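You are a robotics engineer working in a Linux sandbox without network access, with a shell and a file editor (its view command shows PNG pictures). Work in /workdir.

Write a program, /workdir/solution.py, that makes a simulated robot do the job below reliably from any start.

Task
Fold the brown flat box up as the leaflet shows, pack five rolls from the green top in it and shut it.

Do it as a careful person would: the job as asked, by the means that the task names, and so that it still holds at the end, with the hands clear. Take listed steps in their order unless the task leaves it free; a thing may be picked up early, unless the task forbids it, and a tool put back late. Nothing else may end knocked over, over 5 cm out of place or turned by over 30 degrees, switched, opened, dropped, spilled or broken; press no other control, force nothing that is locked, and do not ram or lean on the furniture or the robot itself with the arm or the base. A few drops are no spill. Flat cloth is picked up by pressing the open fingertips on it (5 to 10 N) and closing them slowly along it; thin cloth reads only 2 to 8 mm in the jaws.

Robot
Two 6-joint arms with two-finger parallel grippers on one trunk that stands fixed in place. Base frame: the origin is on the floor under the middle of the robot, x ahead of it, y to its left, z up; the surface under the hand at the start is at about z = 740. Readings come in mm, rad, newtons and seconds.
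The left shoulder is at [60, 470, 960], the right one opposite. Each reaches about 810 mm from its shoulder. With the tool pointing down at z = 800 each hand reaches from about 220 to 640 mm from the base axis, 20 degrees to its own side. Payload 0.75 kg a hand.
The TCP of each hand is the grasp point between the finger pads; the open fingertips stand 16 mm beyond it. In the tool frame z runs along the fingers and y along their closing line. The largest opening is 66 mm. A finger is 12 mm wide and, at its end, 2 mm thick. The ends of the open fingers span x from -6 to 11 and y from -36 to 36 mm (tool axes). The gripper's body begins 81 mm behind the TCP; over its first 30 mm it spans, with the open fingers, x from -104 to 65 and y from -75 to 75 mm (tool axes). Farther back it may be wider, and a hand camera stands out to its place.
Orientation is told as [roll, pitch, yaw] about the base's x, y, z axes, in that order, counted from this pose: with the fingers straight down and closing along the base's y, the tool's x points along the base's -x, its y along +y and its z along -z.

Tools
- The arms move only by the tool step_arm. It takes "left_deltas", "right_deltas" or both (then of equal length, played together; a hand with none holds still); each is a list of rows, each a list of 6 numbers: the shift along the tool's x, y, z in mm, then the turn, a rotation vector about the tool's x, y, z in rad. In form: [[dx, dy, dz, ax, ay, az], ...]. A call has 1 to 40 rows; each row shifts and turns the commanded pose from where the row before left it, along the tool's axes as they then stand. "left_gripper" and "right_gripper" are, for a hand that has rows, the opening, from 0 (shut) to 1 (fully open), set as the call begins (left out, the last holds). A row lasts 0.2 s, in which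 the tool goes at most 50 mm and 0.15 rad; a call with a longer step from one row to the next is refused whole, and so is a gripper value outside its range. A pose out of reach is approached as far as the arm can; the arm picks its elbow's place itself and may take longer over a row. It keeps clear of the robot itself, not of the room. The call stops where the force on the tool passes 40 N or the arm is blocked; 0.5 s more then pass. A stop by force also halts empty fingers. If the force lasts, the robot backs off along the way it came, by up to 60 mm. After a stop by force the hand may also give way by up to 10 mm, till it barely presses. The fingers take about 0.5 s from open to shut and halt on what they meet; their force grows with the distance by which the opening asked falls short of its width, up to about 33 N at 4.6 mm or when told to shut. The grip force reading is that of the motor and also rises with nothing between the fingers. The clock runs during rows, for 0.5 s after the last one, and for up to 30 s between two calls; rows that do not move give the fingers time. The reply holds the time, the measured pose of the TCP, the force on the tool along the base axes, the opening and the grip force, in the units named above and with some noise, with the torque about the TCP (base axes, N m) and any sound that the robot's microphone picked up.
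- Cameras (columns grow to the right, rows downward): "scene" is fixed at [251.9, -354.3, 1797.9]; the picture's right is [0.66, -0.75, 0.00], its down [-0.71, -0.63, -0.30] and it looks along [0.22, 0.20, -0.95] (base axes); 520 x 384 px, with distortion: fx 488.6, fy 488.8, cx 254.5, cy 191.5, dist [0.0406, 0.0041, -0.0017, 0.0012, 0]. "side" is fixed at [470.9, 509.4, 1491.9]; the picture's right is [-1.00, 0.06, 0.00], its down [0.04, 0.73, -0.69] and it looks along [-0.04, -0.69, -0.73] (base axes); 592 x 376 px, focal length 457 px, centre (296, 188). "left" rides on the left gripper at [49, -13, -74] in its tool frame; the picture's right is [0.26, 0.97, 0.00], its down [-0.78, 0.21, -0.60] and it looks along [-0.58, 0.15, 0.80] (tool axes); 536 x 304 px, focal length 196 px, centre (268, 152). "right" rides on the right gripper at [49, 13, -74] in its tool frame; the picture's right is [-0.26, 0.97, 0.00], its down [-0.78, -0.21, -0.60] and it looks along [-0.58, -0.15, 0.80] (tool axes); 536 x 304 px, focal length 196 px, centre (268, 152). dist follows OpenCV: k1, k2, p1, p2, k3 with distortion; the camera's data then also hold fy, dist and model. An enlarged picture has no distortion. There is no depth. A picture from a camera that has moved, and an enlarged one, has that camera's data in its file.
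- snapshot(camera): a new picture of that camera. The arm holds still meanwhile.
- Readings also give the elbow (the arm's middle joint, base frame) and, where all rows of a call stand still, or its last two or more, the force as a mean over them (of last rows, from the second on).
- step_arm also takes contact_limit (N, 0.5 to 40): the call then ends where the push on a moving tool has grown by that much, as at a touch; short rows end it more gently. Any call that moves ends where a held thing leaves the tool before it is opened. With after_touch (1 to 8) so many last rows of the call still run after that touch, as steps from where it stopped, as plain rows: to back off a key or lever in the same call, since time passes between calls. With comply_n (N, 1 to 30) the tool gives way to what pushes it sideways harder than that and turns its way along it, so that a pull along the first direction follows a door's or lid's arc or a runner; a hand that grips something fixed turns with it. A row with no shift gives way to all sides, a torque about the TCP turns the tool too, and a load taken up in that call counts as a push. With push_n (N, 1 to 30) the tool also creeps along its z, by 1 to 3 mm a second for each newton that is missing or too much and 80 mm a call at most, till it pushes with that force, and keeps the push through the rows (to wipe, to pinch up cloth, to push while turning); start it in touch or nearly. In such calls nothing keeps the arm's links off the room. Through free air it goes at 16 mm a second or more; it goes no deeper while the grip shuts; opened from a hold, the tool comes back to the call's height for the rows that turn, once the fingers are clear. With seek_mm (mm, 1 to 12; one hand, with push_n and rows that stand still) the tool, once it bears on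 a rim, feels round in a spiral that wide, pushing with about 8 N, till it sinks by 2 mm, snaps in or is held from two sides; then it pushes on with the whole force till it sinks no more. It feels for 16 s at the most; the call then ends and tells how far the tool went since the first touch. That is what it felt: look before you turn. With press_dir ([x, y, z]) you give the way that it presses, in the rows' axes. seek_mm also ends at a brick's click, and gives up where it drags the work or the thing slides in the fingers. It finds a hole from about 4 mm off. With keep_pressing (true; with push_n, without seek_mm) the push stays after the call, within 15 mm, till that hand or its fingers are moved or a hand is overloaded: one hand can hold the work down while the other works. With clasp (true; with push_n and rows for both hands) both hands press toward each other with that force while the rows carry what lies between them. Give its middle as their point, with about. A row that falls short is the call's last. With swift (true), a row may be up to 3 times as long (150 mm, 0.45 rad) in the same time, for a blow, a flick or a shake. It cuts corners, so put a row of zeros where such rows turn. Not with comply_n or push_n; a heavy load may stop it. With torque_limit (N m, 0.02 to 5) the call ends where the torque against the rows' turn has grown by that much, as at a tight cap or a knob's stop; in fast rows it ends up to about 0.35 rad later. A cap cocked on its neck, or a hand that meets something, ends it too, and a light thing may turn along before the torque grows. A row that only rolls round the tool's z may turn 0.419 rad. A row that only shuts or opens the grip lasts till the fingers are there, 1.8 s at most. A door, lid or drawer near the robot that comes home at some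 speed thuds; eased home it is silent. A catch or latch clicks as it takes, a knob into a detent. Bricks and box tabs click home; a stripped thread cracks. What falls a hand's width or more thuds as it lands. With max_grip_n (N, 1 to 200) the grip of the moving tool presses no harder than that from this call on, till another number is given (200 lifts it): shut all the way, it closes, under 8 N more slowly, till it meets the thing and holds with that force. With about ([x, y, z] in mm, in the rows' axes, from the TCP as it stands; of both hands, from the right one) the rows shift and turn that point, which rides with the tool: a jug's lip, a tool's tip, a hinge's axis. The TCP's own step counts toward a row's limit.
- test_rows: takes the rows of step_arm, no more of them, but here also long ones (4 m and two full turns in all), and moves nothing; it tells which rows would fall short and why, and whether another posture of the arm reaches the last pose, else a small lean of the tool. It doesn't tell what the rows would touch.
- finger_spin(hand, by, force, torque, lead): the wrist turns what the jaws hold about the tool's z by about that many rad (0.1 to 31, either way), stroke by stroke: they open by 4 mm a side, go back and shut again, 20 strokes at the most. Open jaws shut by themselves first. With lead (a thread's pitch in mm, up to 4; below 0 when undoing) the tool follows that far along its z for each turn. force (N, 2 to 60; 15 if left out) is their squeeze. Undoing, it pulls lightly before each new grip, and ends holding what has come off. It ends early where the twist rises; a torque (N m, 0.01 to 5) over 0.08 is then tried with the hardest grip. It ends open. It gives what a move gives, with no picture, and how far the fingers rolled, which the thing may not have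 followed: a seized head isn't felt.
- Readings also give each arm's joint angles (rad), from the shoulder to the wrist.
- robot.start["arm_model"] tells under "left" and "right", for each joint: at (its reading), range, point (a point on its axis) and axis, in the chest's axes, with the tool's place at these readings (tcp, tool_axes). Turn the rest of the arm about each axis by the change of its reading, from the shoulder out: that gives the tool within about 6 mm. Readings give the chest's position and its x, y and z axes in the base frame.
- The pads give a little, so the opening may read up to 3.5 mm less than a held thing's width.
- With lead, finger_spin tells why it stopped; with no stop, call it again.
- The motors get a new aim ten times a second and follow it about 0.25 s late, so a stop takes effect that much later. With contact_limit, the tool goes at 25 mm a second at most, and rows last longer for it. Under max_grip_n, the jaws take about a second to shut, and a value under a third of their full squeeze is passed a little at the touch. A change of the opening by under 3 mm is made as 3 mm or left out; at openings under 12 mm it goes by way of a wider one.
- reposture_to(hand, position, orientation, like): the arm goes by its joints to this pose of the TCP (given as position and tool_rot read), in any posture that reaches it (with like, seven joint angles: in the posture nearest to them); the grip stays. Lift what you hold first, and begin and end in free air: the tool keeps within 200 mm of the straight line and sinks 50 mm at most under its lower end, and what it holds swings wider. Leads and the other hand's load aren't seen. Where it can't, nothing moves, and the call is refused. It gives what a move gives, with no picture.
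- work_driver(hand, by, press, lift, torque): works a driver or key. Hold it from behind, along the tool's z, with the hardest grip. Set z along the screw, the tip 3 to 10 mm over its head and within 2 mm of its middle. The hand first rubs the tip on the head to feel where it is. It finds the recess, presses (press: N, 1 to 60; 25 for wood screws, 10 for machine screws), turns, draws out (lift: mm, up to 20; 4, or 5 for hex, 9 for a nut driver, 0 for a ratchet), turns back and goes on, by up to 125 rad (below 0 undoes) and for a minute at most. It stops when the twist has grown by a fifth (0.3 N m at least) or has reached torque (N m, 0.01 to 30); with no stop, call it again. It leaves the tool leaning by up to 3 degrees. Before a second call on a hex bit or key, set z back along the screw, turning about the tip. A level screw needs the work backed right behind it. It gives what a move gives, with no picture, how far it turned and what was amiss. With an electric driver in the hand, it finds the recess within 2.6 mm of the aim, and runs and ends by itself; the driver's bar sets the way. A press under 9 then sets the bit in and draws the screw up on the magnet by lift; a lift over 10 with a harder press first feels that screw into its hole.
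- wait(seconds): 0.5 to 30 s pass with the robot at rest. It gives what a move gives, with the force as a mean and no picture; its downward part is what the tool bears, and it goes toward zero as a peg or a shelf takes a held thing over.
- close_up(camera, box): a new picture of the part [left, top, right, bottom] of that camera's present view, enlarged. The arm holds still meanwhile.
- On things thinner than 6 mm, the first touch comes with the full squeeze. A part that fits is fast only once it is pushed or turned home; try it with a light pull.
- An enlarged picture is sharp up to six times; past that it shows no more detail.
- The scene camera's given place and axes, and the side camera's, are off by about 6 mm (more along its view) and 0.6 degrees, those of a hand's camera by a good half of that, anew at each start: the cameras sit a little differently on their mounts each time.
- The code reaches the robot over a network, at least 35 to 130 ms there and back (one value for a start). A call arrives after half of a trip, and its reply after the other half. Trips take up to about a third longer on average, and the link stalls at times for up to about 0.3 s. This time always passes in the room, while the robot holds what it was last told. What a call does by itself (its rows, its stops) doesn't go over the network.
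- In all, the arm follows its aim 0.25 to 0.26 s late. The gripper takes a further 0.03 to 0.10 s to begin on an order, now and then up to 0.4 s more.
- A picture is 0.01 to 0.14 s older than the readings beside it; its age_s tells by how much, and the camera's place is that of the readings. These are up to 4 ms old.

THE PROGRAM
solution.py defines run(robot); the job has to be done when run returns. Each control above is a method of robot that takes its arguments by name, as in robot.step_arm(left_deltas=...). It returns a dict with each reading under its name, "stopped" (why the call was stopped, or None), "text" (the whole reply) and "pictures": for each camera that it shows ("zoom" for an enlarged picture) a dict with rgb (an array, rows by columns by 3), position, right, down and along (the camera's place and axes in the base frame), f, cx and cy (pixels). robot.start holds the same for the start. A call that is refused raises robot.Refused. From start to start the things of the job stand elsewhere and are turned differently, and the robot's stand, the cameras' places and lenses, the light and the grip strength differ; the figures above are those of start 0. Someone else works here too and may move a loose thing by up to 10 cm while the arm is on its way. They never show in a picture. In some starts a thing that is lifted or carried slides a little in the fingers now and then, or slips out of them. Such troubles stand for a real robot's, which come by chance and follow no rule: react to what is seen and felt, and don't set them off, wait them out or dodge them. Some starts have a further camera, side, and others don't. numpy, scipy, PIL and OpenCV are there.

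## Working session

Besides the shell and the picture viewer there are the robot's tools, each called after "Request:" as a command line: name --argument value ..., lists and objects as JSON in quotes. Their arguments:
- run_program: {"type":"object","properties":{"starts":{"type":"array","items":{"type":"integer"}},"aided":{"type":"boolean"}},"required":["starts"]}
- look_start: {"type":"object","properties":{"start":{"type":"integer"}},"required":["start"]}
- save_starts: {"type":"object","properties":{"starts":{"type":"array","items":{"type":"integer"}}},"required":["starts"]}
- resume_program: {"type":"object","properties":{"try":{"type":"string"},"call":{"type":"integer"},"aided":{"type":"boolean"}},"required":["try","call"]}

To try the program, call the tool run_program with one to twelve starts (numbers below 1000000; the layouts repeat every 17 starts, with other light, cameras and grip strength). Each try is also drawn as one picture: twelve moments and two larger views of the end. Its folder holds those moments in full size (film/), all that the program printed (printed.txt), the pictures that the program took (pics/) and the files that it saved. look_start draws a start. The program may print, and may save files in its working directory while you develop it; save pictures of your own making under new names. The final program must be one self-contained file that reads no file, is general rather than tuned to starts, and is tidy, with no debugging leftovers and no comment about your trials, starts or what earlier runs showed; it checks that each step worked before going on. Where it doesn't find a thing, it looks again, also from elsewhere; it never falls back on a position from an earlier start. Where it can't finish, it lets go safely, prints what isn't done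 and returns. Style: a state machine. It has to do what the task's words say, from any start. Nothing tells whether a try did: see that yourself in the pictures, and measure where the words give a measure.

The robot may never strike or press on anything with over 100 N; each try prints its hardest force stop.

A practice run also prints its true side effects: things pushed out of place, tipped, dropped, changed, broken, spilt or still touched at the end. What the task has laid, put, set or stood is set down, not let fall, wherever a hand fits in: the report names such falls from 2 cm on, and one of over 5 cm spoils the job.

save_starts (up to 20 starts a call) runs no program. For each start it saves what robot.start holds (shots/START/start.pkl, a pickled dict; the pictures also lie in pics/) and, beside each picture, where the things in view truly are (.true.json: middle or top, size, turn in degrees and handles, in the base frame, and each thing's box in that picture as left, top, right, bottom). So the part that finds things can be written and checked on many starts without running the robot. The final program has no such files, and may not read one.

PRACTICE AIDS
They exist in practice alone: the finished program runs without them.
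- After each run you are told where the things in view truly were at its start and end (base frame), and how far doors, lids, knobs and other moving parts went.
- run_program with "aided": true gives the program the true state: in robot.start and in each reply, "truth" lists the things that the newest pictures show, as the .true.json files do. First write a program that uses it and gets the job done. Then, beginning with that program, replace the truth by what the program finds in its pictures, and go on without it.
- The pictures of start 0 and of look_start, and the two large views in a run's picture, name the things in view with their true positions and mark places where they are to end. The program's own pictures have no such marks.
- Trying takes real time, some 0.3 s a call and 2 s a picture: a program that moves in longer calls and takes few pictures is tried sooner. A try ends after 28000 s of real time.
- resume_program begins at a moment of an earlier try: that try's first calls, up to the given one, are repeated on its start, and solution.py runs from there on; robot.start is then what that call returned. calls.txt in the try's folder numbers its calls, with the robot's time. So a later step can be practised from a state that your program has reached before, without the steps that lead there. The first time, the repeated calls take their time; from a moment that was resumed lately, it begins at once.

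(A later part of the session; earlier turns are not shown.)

```bash
cd /workdir; wc -l src/*.py; cat src/6_job.py
```

```text
   268 src/1_geometry.py
   358 src/2_vision.py
   119 src/3_world.py
   229 src/4_rig.py
   192 src/5_moves.py
   775 src/6_job.py
   118 src/dev.py
    17 src/x1.py
  2076 total
# ------------------------------------------------------------------------------------------------------------- job

PARKED = {"left": frame(DOWN, (300, 430, 1000)), "right": frame(DOWN, (300, -600, 1000))}
SIDES_PLACE = on_table(420, -255)
FOLDING_PLACE = on_table(395, -85)
ROLL_AREA = (220, -260), (700, 340)
ROLL_SEATS = ((48, -43), (-48, -43), (48, 37), (-48, 37), (0, -3))
EARS = {end: [f"{side} {end} ear" for side in ("near", "far")] for end in ("back", "front")}
EAR_SWEEP = 168
LID_FLAPS = {"near wing": (85, 165), "far wing": (85, 165), "tuck": (55, 125)}
LOCKED = {**front_folds(90, 180), "near side": 89, "far side": 89, "near front ear": 90, "far front ear": 90}
FRONT_OPTIONS = [front_folds(front, lip) for front in range(0, 93, 6) for lip in range(0, 121, 8)]
FRONT_OPTIONS += [front_folds(90, 180)]
LOCK_OPTIONS = [{**LOCKED, **option, "near side": 74, "far side": 74} for option in FRONT_OPTIONS[:-1]] + [LOCKED]
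LID_GUESSES = [{"back": back, "lid": lid} for back, lid in ((0, 0), (24, 0), (45, 15), (52, 47), (88, 90))]
LID_OPTIONS = [{"back": back, "lid": lid} for back in range(0, 91, 6) for lid in range(0, 97, 6)]


def options_for(name):
    return [{name: fold} for fold in range(0, 101, 3)]


class Job:
    """The state machine. Each state does one step, checks it and gives the next state."""

    def __init__(self, robot):
        self.robot, self.world = robot, World()
        self.left, self.right = (Hand(name, robot, self.world) for name in ("left", "right"))
        self.left.other, self.right.other = self.right, self.left
        self.scene = View("scene", robot.start["pictures"]["scene"])
        self.rolls, self.green, self.packed = [], None, []
        self.pinning = None

    # ---- looking

    def park(self, *hands):
        for hand in hands or (self.left, self.right):
            if apart(hand.goal, PARKED[hand.name])[0] > 20:
                hand.travel(PARKED[hand.name], OPEN, above=230)

    def scene_view(self, points=None):
        """A picture from the scene camera, enlarged to the part that holds the points if there are any."""
        if points is None:
            picture = self.robot.snapshot(camera="scene")["pictures"]["scene"]
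        else:
            self.scene.pose = self.world.camera(self.scene)
            at = self.scene.project(points)
            part = np.clip([*at.min(0), *at.max(0)], 0, [*self.scene.size] * 2)
            picture = self.robot.close_up(camera="scene", box=[int(v) for v in part])["pictures"]["zoom"]
        view = View("scene", picture)
        view.pose = self.world.camera(view)
        return view

    def locate(self, yaws, guesses=({},)):
        """Finds the box anywhere in the scene camera's picture, with the best of some guesses at its folds."""
        self.park()
        view = self.scene_view()
        near = self.world.x[:2] if self.world.x[:2].any() else vec(450, -200)
        found = [(*find_box(view, {**self.world.folds(), **guess}, near, yaws), guess) for guess in guesses]
        place, quality, guess = max(found, key=lambda entry: entry[1])
        if quality < 0.3:
            raise Setback("the box is not in the picture")
        for index, (value, sigma) in enumerate(zip(place, (20, 20, 0.06))):
            self.world.reset(index, value, sigma)
        self.world.expect(guess, 8)
        self.world.see(view)

    def observe(self, hand, options=(), slack=4.0, earlier=()):
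        """Looks at the box with a hand's camera; it may have slid by about `slack` since the last look."""
        self.world.loosen(slack, slack / 4)
        view = hand.look()
        if not (self.world.see(view, options, 12, earlier) or self.world.see(view, options, 40, earlier)):
            raise Setback("the box does not look as expected")
        return view

    def look_from(self, hand, pose, options=(), slack=4.0, above=110, earlier=()):
        pose = within_reach(hand.name, pose)
        if pose is None:
            raise Setback("the box is out of reach")
        hand.travel(pose, OPEN, above)
        return self.observe(hand, options, slack, earlier)

    def calibrate(self, hand, centre, views):
        """Looks at the box in several postures, which tells how far off the arm's joints read."""
        for offset, toward, tilt, spin in views:
            tip = apply(self.world.box(), centre) + offset
            back = unit((SHOULDER[hand.name] - tip) * (1, 1, 0))
            while spare_reach(hand.name, pointing(tip, toward, tilt, spin)) < 20:
                tip = tip + 10 * back
            self.look_from(hand, pointing(tip, toward, tilt, spin), slack=0.3)

    def list_rolls(self):
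        """Finds the rolls on the green top and maps where the top is free."""
        self.park()
        grid = level_grid(*ROLL_AREA, 5, TABLE_Z)
        views = [self.scene_view(grid[::10, ::10].reshape(-1, 3))]
        self.left.travel(pointing(vec(500, 230, TABLE_Z + 220)), OPEN)
        views.append(self.left.look())
        self.rolls, green = [], np.zeros(grid.shape[:2], bool)
        for view in views:
            if len(self.rolls) + len(self.packed) < ROLLS:
                self.rolls += [roll for roll in find_rolls(view, *ROLL_AREA) if not self.in_box(roll)
                               and all(np.linalg.norm(roll - other) > 45 for other in self.rolls)]
            card, seen = view.from_above(view.card, grid)
            green |= (card < -0.3) & seen
        for roll in self.rolls:
            green |= np.linalg.norm(grid[..., :2] - roll, axis=2) < ROLL_RADIUS + 14
        green = cv2.morphologyEx(green.astype(np.uint8), cv2.MORPH_CLOSE, np.ones((3, 3), np.uint8))
        margin = 5 * cv2.distanceTransform(green, cv2.DIST_L2, 5)
        self.green = [grid[margin > least][:, :2] for least in (ROLL_RADIUS + 10, ROLL_RADIUS - 2)]

    def rolls_in_box(self):
        view = self.look_from(self.left, self.world.box() @ pointing(vec(-40, 85, 125), -70, 5))
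        middle = self.world.x[:2]
        return [roll for roll in find_rolls(view, middle - 110, middle + 110, TABLE_Z + CARD, 1.0)
                if self.in_box(roll)]

    def in_box(self, point):
        return (np.abs(apply(inverse(self.world.box()), vec(*point, 0))[:2]) < (106, 81)).all()

    # ---- holding and shifting the box

    def pin(self, hand):
        """Holds the base down with a hand's open fingertips, leaning away from the other hand."""
        if self.pinning is hand:
            return
        self.unpin()
        end = -1 if hand is self.right else 1

        def pose(height):
            return self.world.box() @ pointing(vec(0, 68 * end, height + 2.3), -90 * end, 28, 180)

        hand.other.travel(self.world.box() @ pointing(vec(0, -200 * end, 110), 90 * end, 20))
        hand.travel(pose(90), 46, settle=1, tolerance=3)
        hand.move([pose(10)], step=25, settle=1)
        self.pinning = hand
        hand.send(hand.plan([pose(2)], 4, 0.1) + hand.plan([pose(1)], 0.3, 0.1, 22))

    def unpin(self):
        hand, self.pinning = self.pinning, None
        if hand:
            start = hand.goal
            hand.send(hand.plan([up(5) @ start], 2, 0.1) + hand.plan([up(95) @ start], 30, 0.1))

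    def drag_blank(self):
        """Shifts and turns the flat blank, with the fingertips pressed on it, until its near side lies handy."""
        hand = self.right
        for _ in range(4):
            turned = on_table(*self.world.x[:2], np.clip(self.world.x[2], -0.15, 0.5))
            nearest = apply(turned, np.vstack(list(CORNERS.values())))[:, 0].min()
            by = max(266 - apply(turned, vec(-160, 0, 0))[0], min(200 - nearest, 0))
            askew = apart(turned, self.world.box())[1] > 9
            if -30 < by < 10 and not askew:
                return

            def pose(height, k=0.0):
                held = pointing(vec(0, -230 if askew else -40, height))
                return between(self.world.box(), shift(by, 0, 0) @ turned, k) @ held

            self.look_from(hand, pose(70))
            hand.move([pose(10)], step=20)
            hand.send(hand.plan([pose(2)], 4, 0.1) + hand.plan([pose(1)], 0.5, 0.1, 10)
                      + hand.plan([pose(1, k) for k in (0.3, 0.6, 1)], 12, 0.05, 10)
                      + hand.plan([pose(5, 1)], 2, 0.1) + hand.plan([pose(70, 1)], 30, 0.1))
            self.locate(self.world.x[2] + np.radians(np.arange(-60, 61, 4)))

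    def bring(self, goal, mm=14, degrees=4):
        """Slides the box by its near side wall until it stands at the goal."""
        hand = self.right
        for _ in range(3):
            distance, angle = apart(self.world.box(), goal)
            if distance < mm and angle < degrees:
                return
            self.unpin()
            self.park(self.left)
            across, fold = Across(hand, "near side"), max(self.world.fold("near side"), 84)

            def pose(width, lift=0.0):
                return up(lift) @ across.middle(36 * xz(fold) - HALF * EZ, fold - 90, width)

            hand.travel(pose(40, 45), 40)
            self.observe(hand)
            hand.move([pose(40)], step=15, settle=1)
            hand.push([pose(2)], 0)
            start = self.world.box()
            path = [between(start, goal, k) @ inverse(start) @ pose(2, 1.5) for k in np.linspace(0, 1, 6)]
            hand.push(path + [up(-1.5) @ path[-1]], step=20, twist=0.06)
            self.world.moved_to(goal)
            hand.set_width(40, rows=1)
            hand.move([pose(40, 70)])
            self.observe(hand, slack=8)
        raise Setback("the box does not come to its place")

    def hold_front(self, along, lean):
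        """Takes the locked front wall in the left hand's jaws."""
        hand = self.left
        across = Across(hand, "front", along, lean)
        hand.travel(across.middle(vec(-3.5, 0, 75), 0, 36), 36)
        self.observe(hand)
        hand.move([across.middle(vec(-3.5, 0, 14), 0, 36)], step=15, settle=1)
        hand.set_width(0)
        if not 5 < hand.width < 14:
            raise Setback("the front wall is not in the jaws")

    def let_front_go(self):
        self.left.set_width(34, grip=FULL_GRIP)
        self.left.move([up(65) @ self.left.goal])

    # ---- folding

    def measure_flap(self, across, name):
        """Gives a flap's fold, seen from high up outside its crease and from inside."""
        views = []
        for out, height, back, slack in ((50, 190, 50, 12), (-55, 110, 60, 0.5)):
            pose = across.middle(vec(out, 0, height), 0, OPEN) @ shift(back, 0, 0)
            views.append(self.look_from(across.hand, pose, options_for(name), slack, earlier=views))
        return self.world.fold(name)

    def fold_flap(self, name, enough, last):
        """Folds a flap over with the right hand, pass by pass, until it stays up by itself."""
        hand, reached = self.right, 0.0
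        for _ in range(8):
            across = Across(hand, name, FLAP_ALONG[name])
            if self.measure_flap(across, name) >= enough - (6 if reached > last - 5 else 0):
                return
            work = FlapPass(across, name)
            hand.move([work.over(70), work.over()], work.width)
            self.observe(hand, slack=0.5)
            work = FlapPass(across, name)
            work.land()
            reached = work.fold(last)
            self.world.expect({name: max(rest_after(reached), work.start)}, 10)
            self.world.expect({ear: self.world.fold(ear) for ear in carried_by([name]) - {name}}, 1.5)
        raise Setback(f"the {name} does not stay up")

    def sweep_ear(self, hand, name):
        """Turns an ear in, far past its place. The finger pushes low, so that the side wall doesn't give instead."""
        def pose(fold):
            return ear_pose(hand, name, fold)

        astride = ear_pose(hand, name, 0, OPEN, 32)
        hand.travel(up(65) @ astride, OPEN)
        self.observe(hand, slack=1)
        hand.move([up(10) @ ear_pose(hand, name, 0, OPEN, 32)], step=20, settle=1, tolerance=2)
        hand.push([ear_pose(hand, name, 0, gap=6)], 20, step=4, settle=1)
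        for folds in np.split(np.linspace(0, EAR_SWEEP, 18), 6):
            hand.push([pose(fold) for fold in folds], step=6)
        hand.push([pose(EAR_SWEEP + 6)], step=8)
        hand.push([pose(fold) for fold in np.linspace(EAR_SWEEP, 75, 6)] + [up(75) @ pose(75)], step=15)
        self.world.expect({name: 85, PANELS[name][0]: 72}, 6)

    def turn_ears_in(self, hand, end):
        self.bring(FOLDING_PLACE, 20, 6)
        self.pin(hand.other)
        for name in EARS[end]:
            for _ in range(3):
                if self.world.fold(name) > 72:
                    break
                self.sweep_ear(hand, name)
                self.look_from(hand, self.world.box() @ ear_view(name), options_for(name))
            else:
                raise Setback(f"the {name} does not stay in")

    def look_at_front(self):
        """Gives the folds of the front wall and of its lip, the rim with the inner wall."""
        across = Across(self.left, "front")
        self.look_from(self.left, across.outer(vec(75, 0, 120), -5) @ shift(45, 0, 0), FRONT_OPTIONS)
        return max(self.world.fold("front"), 0), max(self.world.fold("rim") + self.world.fold("inner"), 0)

    def lift_front(self, front, lip):
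        """Goes under the raised lip and carries the front wall upright."""
        hand = self.left
        across = Across(hand, "front")

        def outer(point):
            return across.outer(point, -35)

        depth = min((lip_point(front, lip, 57.5)[2] - 2) / sin(50), 32)
        path = [lip_point(front + b, l, 57.5) - depth * xz(max(front + b + l, 50)) for b, l in ((0, lip), (0, 35), (5, 50))]
        hand.travel(outer(path[0] + vec(45, 0, 25)), OPEN)
        hand.move([outer(path[0] + vec(20, 0, 1)), outer(path[0] + vec(4, 0, 0))], step=10, settle=1)
        rise = ((10, 45, 20), (20, 42, 14), (35, 38, 14), (50, 36, 14), (65, 36, 14), (80, 36, 14), (94, 36, 14))
        path += [lip_point(*stage) for stage in rise if stage[0] > front + 5]
        hand.push([outer(point) for point in path], step=5)
        back = lip_point(70, 30, 14), lip_point(50, 25, 14), lip_point(45, 22, 14, 25), lip_point(45, 22, 70, 45)
        hand.push([outer(point) for point in back], step=10)
        self.world.expect(front_folds(40, 24), 10)
        self.world.expect({name: self.world.fold(name) - 5 for name in ("near side", "far side")}, 6)

    def hold_side(self, name, press=0):
        """Takes a side wall in the right hand's jaws and holds it a little past upright."""
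        hand, box = self.right, self.world.box()
        hand.move([up(max(TABLE_Z + 90 - hand.goal[2, 3], 0)) @ hand.goal, side_pose(box, name, 30, 90, 9, 45)],
                  48, FULL_GRIP, step=25)
        hand.move([side_pose(box, name, 30, 90, 9)], step=15, settle=1)
< truncated lines 306-465 >
...                       lambda pose: clear_of_walls(self.world.box(), pose))

    def plan_carry(self, hand, roll, spots, others):
        """The least tilted poses in which to take a roll and to put it on the first of the spots within reach."""
        for tilt in range(0, 41, 4):
            take = self.hold_for(hand, roll, tilt, others)
            for spot in () if take is None else spots:
                put = self.hold_for(hand, spot, tilt, others)
                if put is not None:
                    return take, put, spot
        raise Setback("a roll cannot be carried to its place")

    def carry(self, hand, roll, spots, others, lift):
        """Takes a roll, lifts it by so much and sets it down on one of the spots; gives that spot."""
        for _ in range(4):
            aimed, take = roll, self.plan_carry(hand, roll, spots, others)[0]
            hand.travel(up(55 if self.in_box(roll) else 45) @ take, OPEN, above=100)
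            seen = [found for found in find_rolls(hand.look(), aimed - 110, aimed + 110, take[2, 3] - 23, 1.0)
                    if all(np.linalg.norm(found - other) > 25 for other in others)]
            if not seen:
                raise Setback("a roll is not where it was")
            roll = min(seen, key=lambda found: np.linalg.norm(found - aimed))
            if np.linalg.norm(roll - aimed) < 20:
                break
        take, put, spot = self.plan_carry(hand, roll, spots, others)
        hand.move([up(22) @ take], settle=1, tolerance=2)
        hand.move([take], step=15, settle=1)
        hand.set_width(0)
        if not 48 < hand.width < 57:
            raise Setback("the roll is not in the jaws")
        hand.taken_at = take
        hand.travel(up(lift) @ put, above=lift + 23, settle=1, tolerance=2)
        self.set_down(hand, put)
        return spot

    @staticmethod
    def set_down(hand, pose):
        hand.move([up(1) @ pose], step=15, settle=1)
        hand.taken_at, held = None, hand.width > 46
        hand.set_width(60, rows=1)
        hand.move([up(70) @ pose])
        if not held:
            raise Setback("the roll has slipped from the jaws")

    def shift_roll(self, hand, index, allowed, cost):
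        """Carries a roll low over the top to the best of the allowed spots that is free."""
        others = self.rolls[:index] + self.rolls[index + 1:]
        spots = [spot for area in self.green for spot in sorted(filter(allowed, area), key=cost)
                 if all(np.linalg.norm(spot - other) > 63 for other in others)]
        self.rolls[index] = self.carry(hand, self.rolls[index], spots, others, 27)

    @staticmethod
    def is_aside(point, margin=0):
        return (point - margin > (270, 165)).all() and np.linalg.norm(point - SHOULDER["left"][:2]) + margin < 650

    def put_rolls_aside(self):
        """Brings all rolls on the top to the left, off the place where the box is folded and near the left hand."""
        for index in sorted(range(len(self.rolls)), key=lambda i: -self.rolls[i][1]):
            if self.is_aside(self.rolls[index]):
                continue
            left, right = (np.linalg.norm(self.rolls[index] - SHOULDER[name][:2]) for name in ("left", "right"))
            if left > max(right, 680):
                self.park(self.left)
                self.shift_roll(self.right, index, lambda spot: spot[0] > 330,
                                lambda spot: np.linalg.norm(spot - (380, -10)))
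                self.park(self.right)
            self.shift_roll(self.left, index, lambda spot: self.is_aside(spot, 12),
                            lambda spot: 5 * abs(spot[1] - 210) + spot[0])

    # ---- states

    def survey(self):
        self.locate(np.radians(np.arange(-180, 180, 4)))
        self.calibrate(self.right, vec(0, -70, 0), (((-60, -50, 115), 80, 0, 0), ((-20, 70, 95), 110, 20, -90),
                                                    ((-100, 40, 95), -140, 18, -130)))
        self.park(self.right)
        self.calibrate(self.left, vec(0, 150, 0), (((-20, 90, 115), -80, 20, 0), ((-90, 70, 95), -60, 15, -45),
                                                   ((20, 70, 90), -70, 35, 50)))
        return "clear"

    def clear(self):
        for _ in range(3):
            self.list_rolls()
            if len(self.rolls) < ROLLS:
                raise Setback(f"only {len(self.rolls)} rolls are to be seen")
            if all(self.is_aside(roll) for roll in self.rolls):
                return "near_side"
            self.put_rolls_aside()
        raise Setback("the rolls do not stay aside")

    def near_side(self):
        self.park(self.left)
        if self.world.fold("near side") < 30:
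            self.drag_blank()
        self.fold_flap("near side", 78, 148)
        return "far_side"

    def far_side(self):
        self.bring(SIDES_PLACE)
        self.fold_flap("far side", 78, 148)
        return "lip"

    def lip(self):
        self.bring(SIDES_PLACE, 35, 12)
        self.fold_flap("rim", 20, 64)
        return "back_ears"

    def back_ears(self):
        self.turn_ears_in(self.right, "back")
        return "front_ears"

    def front_ears(self):
        self.turn_ears_in(self.left, "front")
        return "front_wall"

    def front_wall(self):
        self.bring(FOLDING_PLACE, 30, 10)
        self.pin(self.right)
        for _ in range(4):
            front, lip = self.look_at_front()
            if front > 26:
                return "lip_over"
            self.lift_front(front, max(lip, 15))
        raise Setback("the front wall does not stay up")

    def lip_over(self):
        self.roll_lip_over(self.world.fold("rim") + self.world.fold("inner"))
        return "lock"

    def lock(self):
        self.left.clicks = self.right.clicks = 0
        self.push_lip_down()
        if self.clicks < 2:
            self.press_tabs_home()
        self.let_front_go()
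        self.check_front()
        return "lid_flaps"

    def lid_flaps(self):
        self.park(self.left)
        for name, (enough, last) in LID_FLAPS.items():
            if self.world.fold(name) < enough:
                self.bring(on_table(418, -110), 60 if name != "near wing" or self.world.x[0] > 408 else 8, 10)
                self.fold_flap(name, enough, last)
        return "to_rolls"

    def to_rolls(self):
        self.bring(FOLDING_PLACE, 50, 10)
        self.right.travel(self.world.box() @ pointing(vec(0, -220, 110), 90, 20), OPEN)
        self.hold_front(-40, -22)
        start, held = self.world.box(), self.left.goal
        goal = on_table(395, min(60, *(roll[1] - 148 for roll in self.rolls)))
        self.left.push([up(1) @ between(start, goal, k) @ inverse(start) @ held for k in (0.3, 0.6, 1)],
                       step=15, settle=1)
        self.world.moved_to(goal)
        self.let_front_go()
        return "back_wall"

    def back_wall(self):
        for _ in range(3):
            if self.look_at_lid()[0] > 15:
                self.park(self.right)
                return "pack"
            self.crease_back()
        raise Setback("the lid does not stay off the top")

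    def crease_back(self):
        """Tips the empty box forward, goes under the lid and raises it once, so that it stays off the top."""
        left, right = self.left, self.right
        self.hold_front(0, 0)
        across, box, held = Across(right, "back"), self.world.box(), left.goal
        right.travel(across.inner(vec(250, 0, 40), -45, 20), 20, above=150)

        def tipped(angle):
            return box @ about(vec(0, 83, 0), turn_deg(-EX, angle)) @ inverse(box) @ held

        left.push([tipped(angle) for angle in (5, 10, 17)], twist=0.06)
        right.push([paddle(across, back, lid, width=20) for back, lid in ((14, 0), (20, 2), (25, 4))], step=16)
        left.push([tipped(angle) for angle in (12, 6, 0)], twist=0.06, press=3)
        rise = (33, 7), (42, 9), (52, 11), (62, 12), (72, 12), (80, 12)
        right.push([paddle(across, back, lid, width=20) for back, lid in rise], step=14)
        right.push([paddle(across, back, lid, width=20) for back, lid in rise[-2::-1] + ((22, 3), (12, 0))]
                   + [across.inner(vec(260, 0, 45), -45, 20)], step=20)
        self.let_front_go()
        self.world.expect({"back": 24, "lid": 0}, 8)

    def look_at_lid(self):
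        """Gives the folds of the back wall and of the lid."""
        self.look_from(self.right, self.world.box() @ pointing(vec(-150, -170, 200), 20, 5), LID_OPTIONS, above=200)
        return self.world.fold("back"), self.world.fold("lid")

    def pack(self):
        for _ in range(ROLLS + 3):
            inside = self.rolls_in_box()
            seats = {seat: apply(self.world.box(), vec(*seat, 0))[:2] for seat in ROLL_SEATS}
            self.packed = [seat for seat in self.packed if any(np.linalg.norm(seats[seat] - roll) < 14 for roll in inside)]
            if len(self.packed) == ROLLS:
                return "shut"
            strays = [roll for roll in inside if all(np.linalg.norm(seats[seat] - roll) >= 14 for seat in self.packed)]
            if not (strays or self.rolls):
                self.list_rolls()
            if not (strays or self.rolls):
                raise Setback("a roll is missing")
            seat = next(seat for seat in ROLL_SEATS if seat not in self.packed)
            roll = strays[0] if strays else self.rolls.pop(0)
            others = [other for other in inside + self.rolls if other is not roll]
            self.carry(self.left, roll, [seats[seat]], others, 24 if strays else 62)
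            self.packed.append(seat)
        raise Setback("the rolls do not stay in their places")

    def shut(self):
        back, lid = self.look_at_lid()
        front, behind = Across(self.left, "front"), Across(self.right, "back")
        self.look_from(self.left, poke(front, 125, 80, -35))
        self.left.move([poke(front, 100, 42), poke(front, 83, 42)], 0, step=12, settle=1)
        self.right.travel(behind.inner(vec(260, 0, 45), -45, 20), 20, above=200)
        if lid < 25:
            self.swing_lid_up(behind, back + 0.7 * lid - 9)
        else:
            self.push_back_wall_up(behind, back, lid)
        for rise in (36, 30, 25):
            reached = self.lower_lid(behind, rise)
        if reached > 33:
            raise Setback("the lid's wings do not go in")
        self.tuck_in(front, behind, reached)
        for rise in (7, 3):
            self.lower_lid(behind, rise)
        off = paddle(behind, 90, 84, 48)
        self.right.send(self.right.plan([off], 1, 0.1) + self.right.plan([off @ shift(0, 0, -70)], 20, 0.1))
        self.world.expect({"back": 88, "lid": 90, "tuck": 88, "near wing": 88, "far wing": 88,
                           "near back ear": 90, "far back ear": 90}, 2)
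        return "check"

    def check(self):
        hand = self.left

        def pose(height):
            return self.world.box() @ pointing(vec(0, 55, height), 0, 0, 90)

        self.park(self.right)
        for least in (-9, 3, 6):
            self.look_from(hand, self.world.box() @ pointing(vec(-30, 150, 110), -70, 10), LID_OPTIONS)
            gap = 180 - self.world.fold("back") - self.world.fold("lid")
            if gap > 14:
                break
            if gap < least:
                self.park()
                return "done"
            hand.travel(pose(100), 50)
            hand.move([pose(90)], step=10, settle=1)
            hand.push([pose(60), pose(54)], step=4, press=2 + max(least, 0), settle=2)
            hand.send(hand.plan([pose(60)], 2, 0.1) + hand.plan([pose(110)], 25, 0.1))
        raise Setback("the lid does not stay shut")

    def let_go(self):
        """Sets down what is carried, opens both hands and lifts them clear."""
        self.pinning = None
        for hand in (self.left, self.right):
            hand.drop_plans()
            back, hand.taken_at = hand.taken_at, None
            if back is not None and hand.width > 46:
                hand.travel(up(30) @ back, above=90)
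                self.set_down(hand, back)
            elif hand.pose[2, 3] < TABLE_Z + 130:
                hand.set_width(min(max(hand.width + 12, 30), OPEN), grip=FULL_GRIP)
                hand.move([hand.pose @ shift(0, 0, -75)], step=15)

    def recover(self, unsure):
        """Lets go, finds the box again and measures the folds that were being worked on."""
        self.let_go()
        guesses = LID_GUESSES if LID_OPTIONS in unsure else [{}]
        self.locate(self.world.x[2] + np.radians(np.arange(-45, 46, 3)), guesses)
        if unsure:
            view = self.scene_view(apply(self.world.box(), level_grid((-190, -360), (191, 221), 20, 40).reshape(-1, 3)))
            for options in unsure:
                self.world.see(view, options, reach=24)


Step = collections.namedtuple("Step", "words retry unsure")
STEPS = {
    "survey": Step("finding the box", "survey", []),
    "clear": Step("putting the rolls aside", "clear", []),
    "near_side": Step("folding up the near side", "near_side", [options_for("near side")]),
    "far_side": Step("folding up the far side", "far_side", [options_for("far side")]),
    "lip": Step("creasing the front wall's lip", "lip", [FRONT_OPTIONS]),
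    "back_ears": Step("turning in the back ears", "back_ears", [options_for(ear) for ear in EARS["back"]]),
    "front_ears": Step("turning in the front ears", "front_ears", [options_for(ear) for ear in EARS["front"]]),
    "front_wall": Step("folding up the front wall", "front_wall", [FRONT_OPTIONS]),
    "lip_over": Step("folding the lip over", "front_wall", [FRONT_OPTIONS]),
    "lock": Step("locking the front wall", "front_wall", [LOCK_OPTIONS]),
    "lid_flaps": Step("folding the lid's flaps", "lid_flaps", [options_for(flap) for flap in LID_FLAPS]),
    "to_rolls": Step("bringing the box to the rolls", "to_rolls", []),
    "back_wall": Step("creasing the back wall", "back_wall", [LID_OPTIONS]),
    "pack": Step("packing the rolls", "pack", []),
    "shut": Step("shutting the lid", "shut", [LID_OPTIONS, options_for("tuck")]),
    "check": Step("pressing the lid home", "shut", [LID_OPTIONS, options_for("tuck")]),
}
TRIES = 6


def run(robot, job=None, state="survey"):
    job = job or Job(robot)
    setbacks, failed = collections.Counter(), None
    while state != "done" and max(setbacks.values(), default=0) < TRIES:
        try:
            if failed:
                job.recover(STEPS[failed].unsure)
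            failed = None
            state = getattr(job, state)()
        except (Setback, robot.Refused) as trouble:
            failed = failed or state
            print(f"Setback in {STEPS[failed].words}: {trouble}")
            setbacks[failed] += 1
            state = STEPS[failed].retry
    if state == "done":
        print("The box is folded, packed with five rolls and shut.")
        return
    with contextlib.suppress(Setback, robot.Refused):
        job.let_go()
        job.park()
    print("Not done:", ", ".join(step.words for step in list(STEPS.values())[list(STEPS).index(state):]))
```

```bash
cd /workdir; sed -n 298,470p src/6_job.py
```

```text
            hand.push([side_pose(box, name, 29.5, 94)], step=0.2, press=press)

    def let_side_go(self, name):
        hand, box = self.right, self.world.box()
        hand.push([side_pose(box, name, 30, 92)])
        hand.set_width(30, rows=1)
        hand.move([side_pose(box, name, 30, 90, 0, 50)])

    def roll_lip_over(self, lip):
        """Pushes the front wall up against the ears, sets the sides upright and squeezes the lip down inside."""
        hand = self.left
        across = Across(hand, "front", -35, -10)

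        def pose(point, roll, width):
            return across.inner(point + 3 * xz(roll), roll, width)

        def fold_to(stages, width):
            hand.push([pose(lip_point(b, l, 33), roll, width) for b, l, roll in stages], width,
                      step=4, settle=1, tolerance=2)

        hand.travel(pose(vec(140, 0, 45), -42, 4), 4, above=150)
        self.unpin()
        self.hold_side("near side", press=7)
        hand.move([pose(vec(122, 0, 22), -42, 4)], step=15, settle=1)
        hand.push([pose(vec(90, 0, 24), -42, 4), pose(lip_point(30, lip, 33), -42, 4)], step=6)
        fold_to(((45, lip, -44), (65, max(lip, 25), -42), (85, max(lip, 30), -36)), 4)
        fold_to(((92, max(lip, 40), -32), (92, max(lip, 60), -30)), 50)
        fold_to(((92, 82, -28),), 50)
        self.let_side_go("near side")
        self.hold_side("far side")
        self.let_side_go("far side")
        self.world.expect({**LOCKED, **front_folds(90, 82)}, 3)
        self.observe(self.right)

    def push_lip_down(self):
        """Leads the inner wall down to the front wall; where its edge jams, the jaws are rolled to lift it."""
        hand = self.left
        across, press = Across(hand, "front", -50), 3.0

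        def lead(fold, roll, r):
            point = lip_point(90, fold, r) + 3 * xz(roll) * np.clip((150 - fold) / 40, 0, 1)
            top = vec(HALF, 0, WALL) - point
            width = max(top[0] / cos(roll), top @ xz(roll - PAD_SLOPE))
            pose = across.inner(point, roll, width, np.interp(roll, (-20, 0), (-10, -22)))
            hand.push([pose], width if fold < 180 else 0, FULL_GRIP, step=4, twist=0.06, press=press,
                      at=-across.side * width / 2 * (fold < 150))
            return np.clip(press + 0.35 * (hand.pose[2, 3] - pose[2, 3]), -2, 9)

        def squeeze():
            width = max(hand.width + 6, 16)
            hand.push([across.inner(vec(-3.5 - width / 2, 0, 18), 0, width, -22)], width, twist=0.06, settle=1,
                      tolerance=4)
            hand.set_width(0, rows=3)

        for stage in ((92, -25, 36), (112, -20, 37), (130, -14, 38), (145, -8, 39), (160, -3, 40), (180, 0, 40)):
            press = lead(*stage)
        squeeze()
        for _ in range(2):
            if hand.width > 13:
                for stage in ((154, 6, 50), (160, 14, 52), (180, 14, 52)):
                    press = lead(*stage)
                squeeze()
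        if hand.width > 13:
            raise Setback("the inner wall does not come to the front wall")
        self.world.expect({**LOCKED, "rim": 70, "inner": 110}, 3)

    def press_tabs_home(self):
        """Presses on the ridge of the two front walls while the left hand works them, until the tabs click."""
        hand = self.right

        def pose(y, z):
            return self.world.box() @ pointing(vec(84, y, z), 90, 24, 180)

        for y in (78, 81, 75):
            hand.travel(pose(70, 90), 14)
            self.observe(hand, slack=8)
            hand.move([pose(y, 63)], step=6, settle=3, tolerance=1.5)
            hand.send(hand.plan([pose(y, 57)], 1.5, 0.1) + hand.plan([pose(y, 56)], 0.3, 0.1, 6))
            if hand.pose[2, 3] > pose(y, 52)[2, 3]:
                hand.push([pose(y, 55)], step=0.25, press=15)
                for stroke in range(6):
                    if self.clicks >= 2:
                        break
                    if stroke % 2 == 0:
                        more = np.clip(min(31 - hand.borne, 36 - hand.force), 0, 10)
                        hand.push([pose(y, 54.5 - stroke / 4)], step=0.15, press=hand.press + more)
                    self.left.set_width(16, rows=2)
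                    self.left.set_width(0, rows=3)
            hand.send(hand.plan([pose(y, 57)], 1, 0.1) + hand.plan([pose(y, 75)], 10, 0.1))
            if self.clicks >= 2:
                break
        hand.move([pose(20, 110)])

    @property
    def clicks(self):
        return self.left.clicks + self.right.clicks

    def check_front(self):
        front, lip = self.look_at_front()
        if front < 84 or lip < 150:
            raise Setback("the front wall has not locked")
        self.world.expect(LOCKED, 1)

    # ---- lid

    def swing_lid_up(self, across, low):
        """Goes under the open lid and carries it over the upright back wall."""
        hand = self.right
        hand.move([paddle(across, low, 0, width=20)], step=16)
        rise = [stage for stage in ((25, 4), (33, 7), (42, 9), (52, 11), (62, 12), (72, 12), (82, 12), (90, 13))
                if stage[0] > low + 5]
        hand.push([paddle(across, *stage, width=np.interp(stage[0], (25, 55), (20, OPEN))) for stage in rise], OPEN,
                  step=14)
        for stages in (((22, 122), (29, 100), (35, 76)), ((40, 58), (46, 53))):
            hand.push([paddle(across, 90, lid, at) for lid, at in stages], step=8, settle=1)

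    def push_back_wall_up(self, across, back, lid):
        """Sets the back wall upright under a lid that is folded already, and slides one finger up onto the lid."""
        hand = self.right
        path = [across.inner(44 * xz(fold) + 4.5 * EX, -45, 20) for fold in np.linspace(back - 30, 91, 6)]
        hand.move([shift(*across.frame[:3, 0] * 50) @ path[0], path[0]], step=25, settle=1)
        hand.push(path, step=5, settle=1)
        hand.push([across.inner(vec(3, 0, WALL + 2), -45, 20)], step=3)
        for at, width in ((8, 20), (22, 35), (36, 50), (50, OPEN)):
            hand.push([paddle(across, 90, lid + 4, at, width)], width, step=5)

    def lower_lid(self, across, rise):
        """Presses the lid down, as hard as its wings need, until it is open by this angle; gives the angle reached."""
        hand, goal, press = self.right, paddle(across, 90, 90 - rise, 48), self.right.press
        fingertip = TIP - across.side * OPEN / 2 * EY
        for _ in range(4):
            hand.push([goal], step=3, press=press, at=-across.side * OPEN / 2)
            miss = (apply(hand.pose, fingertip) - apply(goal, fingertip)) @ across.frame[:3, :3] @ xz(90 - rise)
            if miss < 1.5 or press >= 18:
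                break
            press = min(press + 0.6 * miss, 18)
        return rise + math.degrees(miss / 48)

    def tuck_in(self, front, behind, rise):
        """Holds the tuck flap bent in while the lid comes down, until its end is behind the front wall."""
        hand, tuck = self.left, self.world.fold("tuck")
        hand.move([poke(front, 115, 50), poke(front, 115, 105), poke(front, *tuck_face(rise, tuck, 32, 10))],
                  step=15, settle=1)
        for folds in ((tuck, 80, 100), (118,)):
            hand.push([poke(front, *tuck_face(rise, fold, 32)) for fold in folds], step=6, settle=1)
        for aim, fold, r in ((20, 118, 30), (16, 114, 27), (12, 108, 22)):
            rise = max(self.lower_lid(behind, aim), 12)
            hand.push([poke(front, *tuck_face(rise, fold, r))], step=4)
        hand.move([poke(front, 100, 68), poke(front, 130, 100)], step=15)

    # ---- rolls

    def hold_for(self, hand, point, tilt, others):
        """The pose in which a hand has a roll at a point of the top or of the box, or None."""
        if not self.in_box(point):
            return roll_hold(hand.name, point, tilt, others)
        return roll_hold(hand.name, point, tilt, others, TABLE_Z + CARD,
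                         lambda pose: clear_of_walls(self.world.box(), pose))

    def plan_carry(self, hand, roll, spots, others):
        """The least tilted poses in which to take a roll and to put it on the first of the spots within reach."""
        for tilt in range(0, 41, 4):
            take = self.hold_for(hand, roll, tilt, others)
            for spot in () if take is None else spots:
                put = self.hold_for(hand, spot, tilt, others)
                if put is not None:
                    return take, put, spot
        raise Setback("a roll cannot be carried to its place")

    def carry(self, hand, roll, spots, others, lift):
        """Takes a roll, lifts it by so much and sets it down on one of the spots; gives that spot."""
        for _ in range(4):
            aimed, take = roll, self.plan_carry(hand, roll, spots, others)[0]
```

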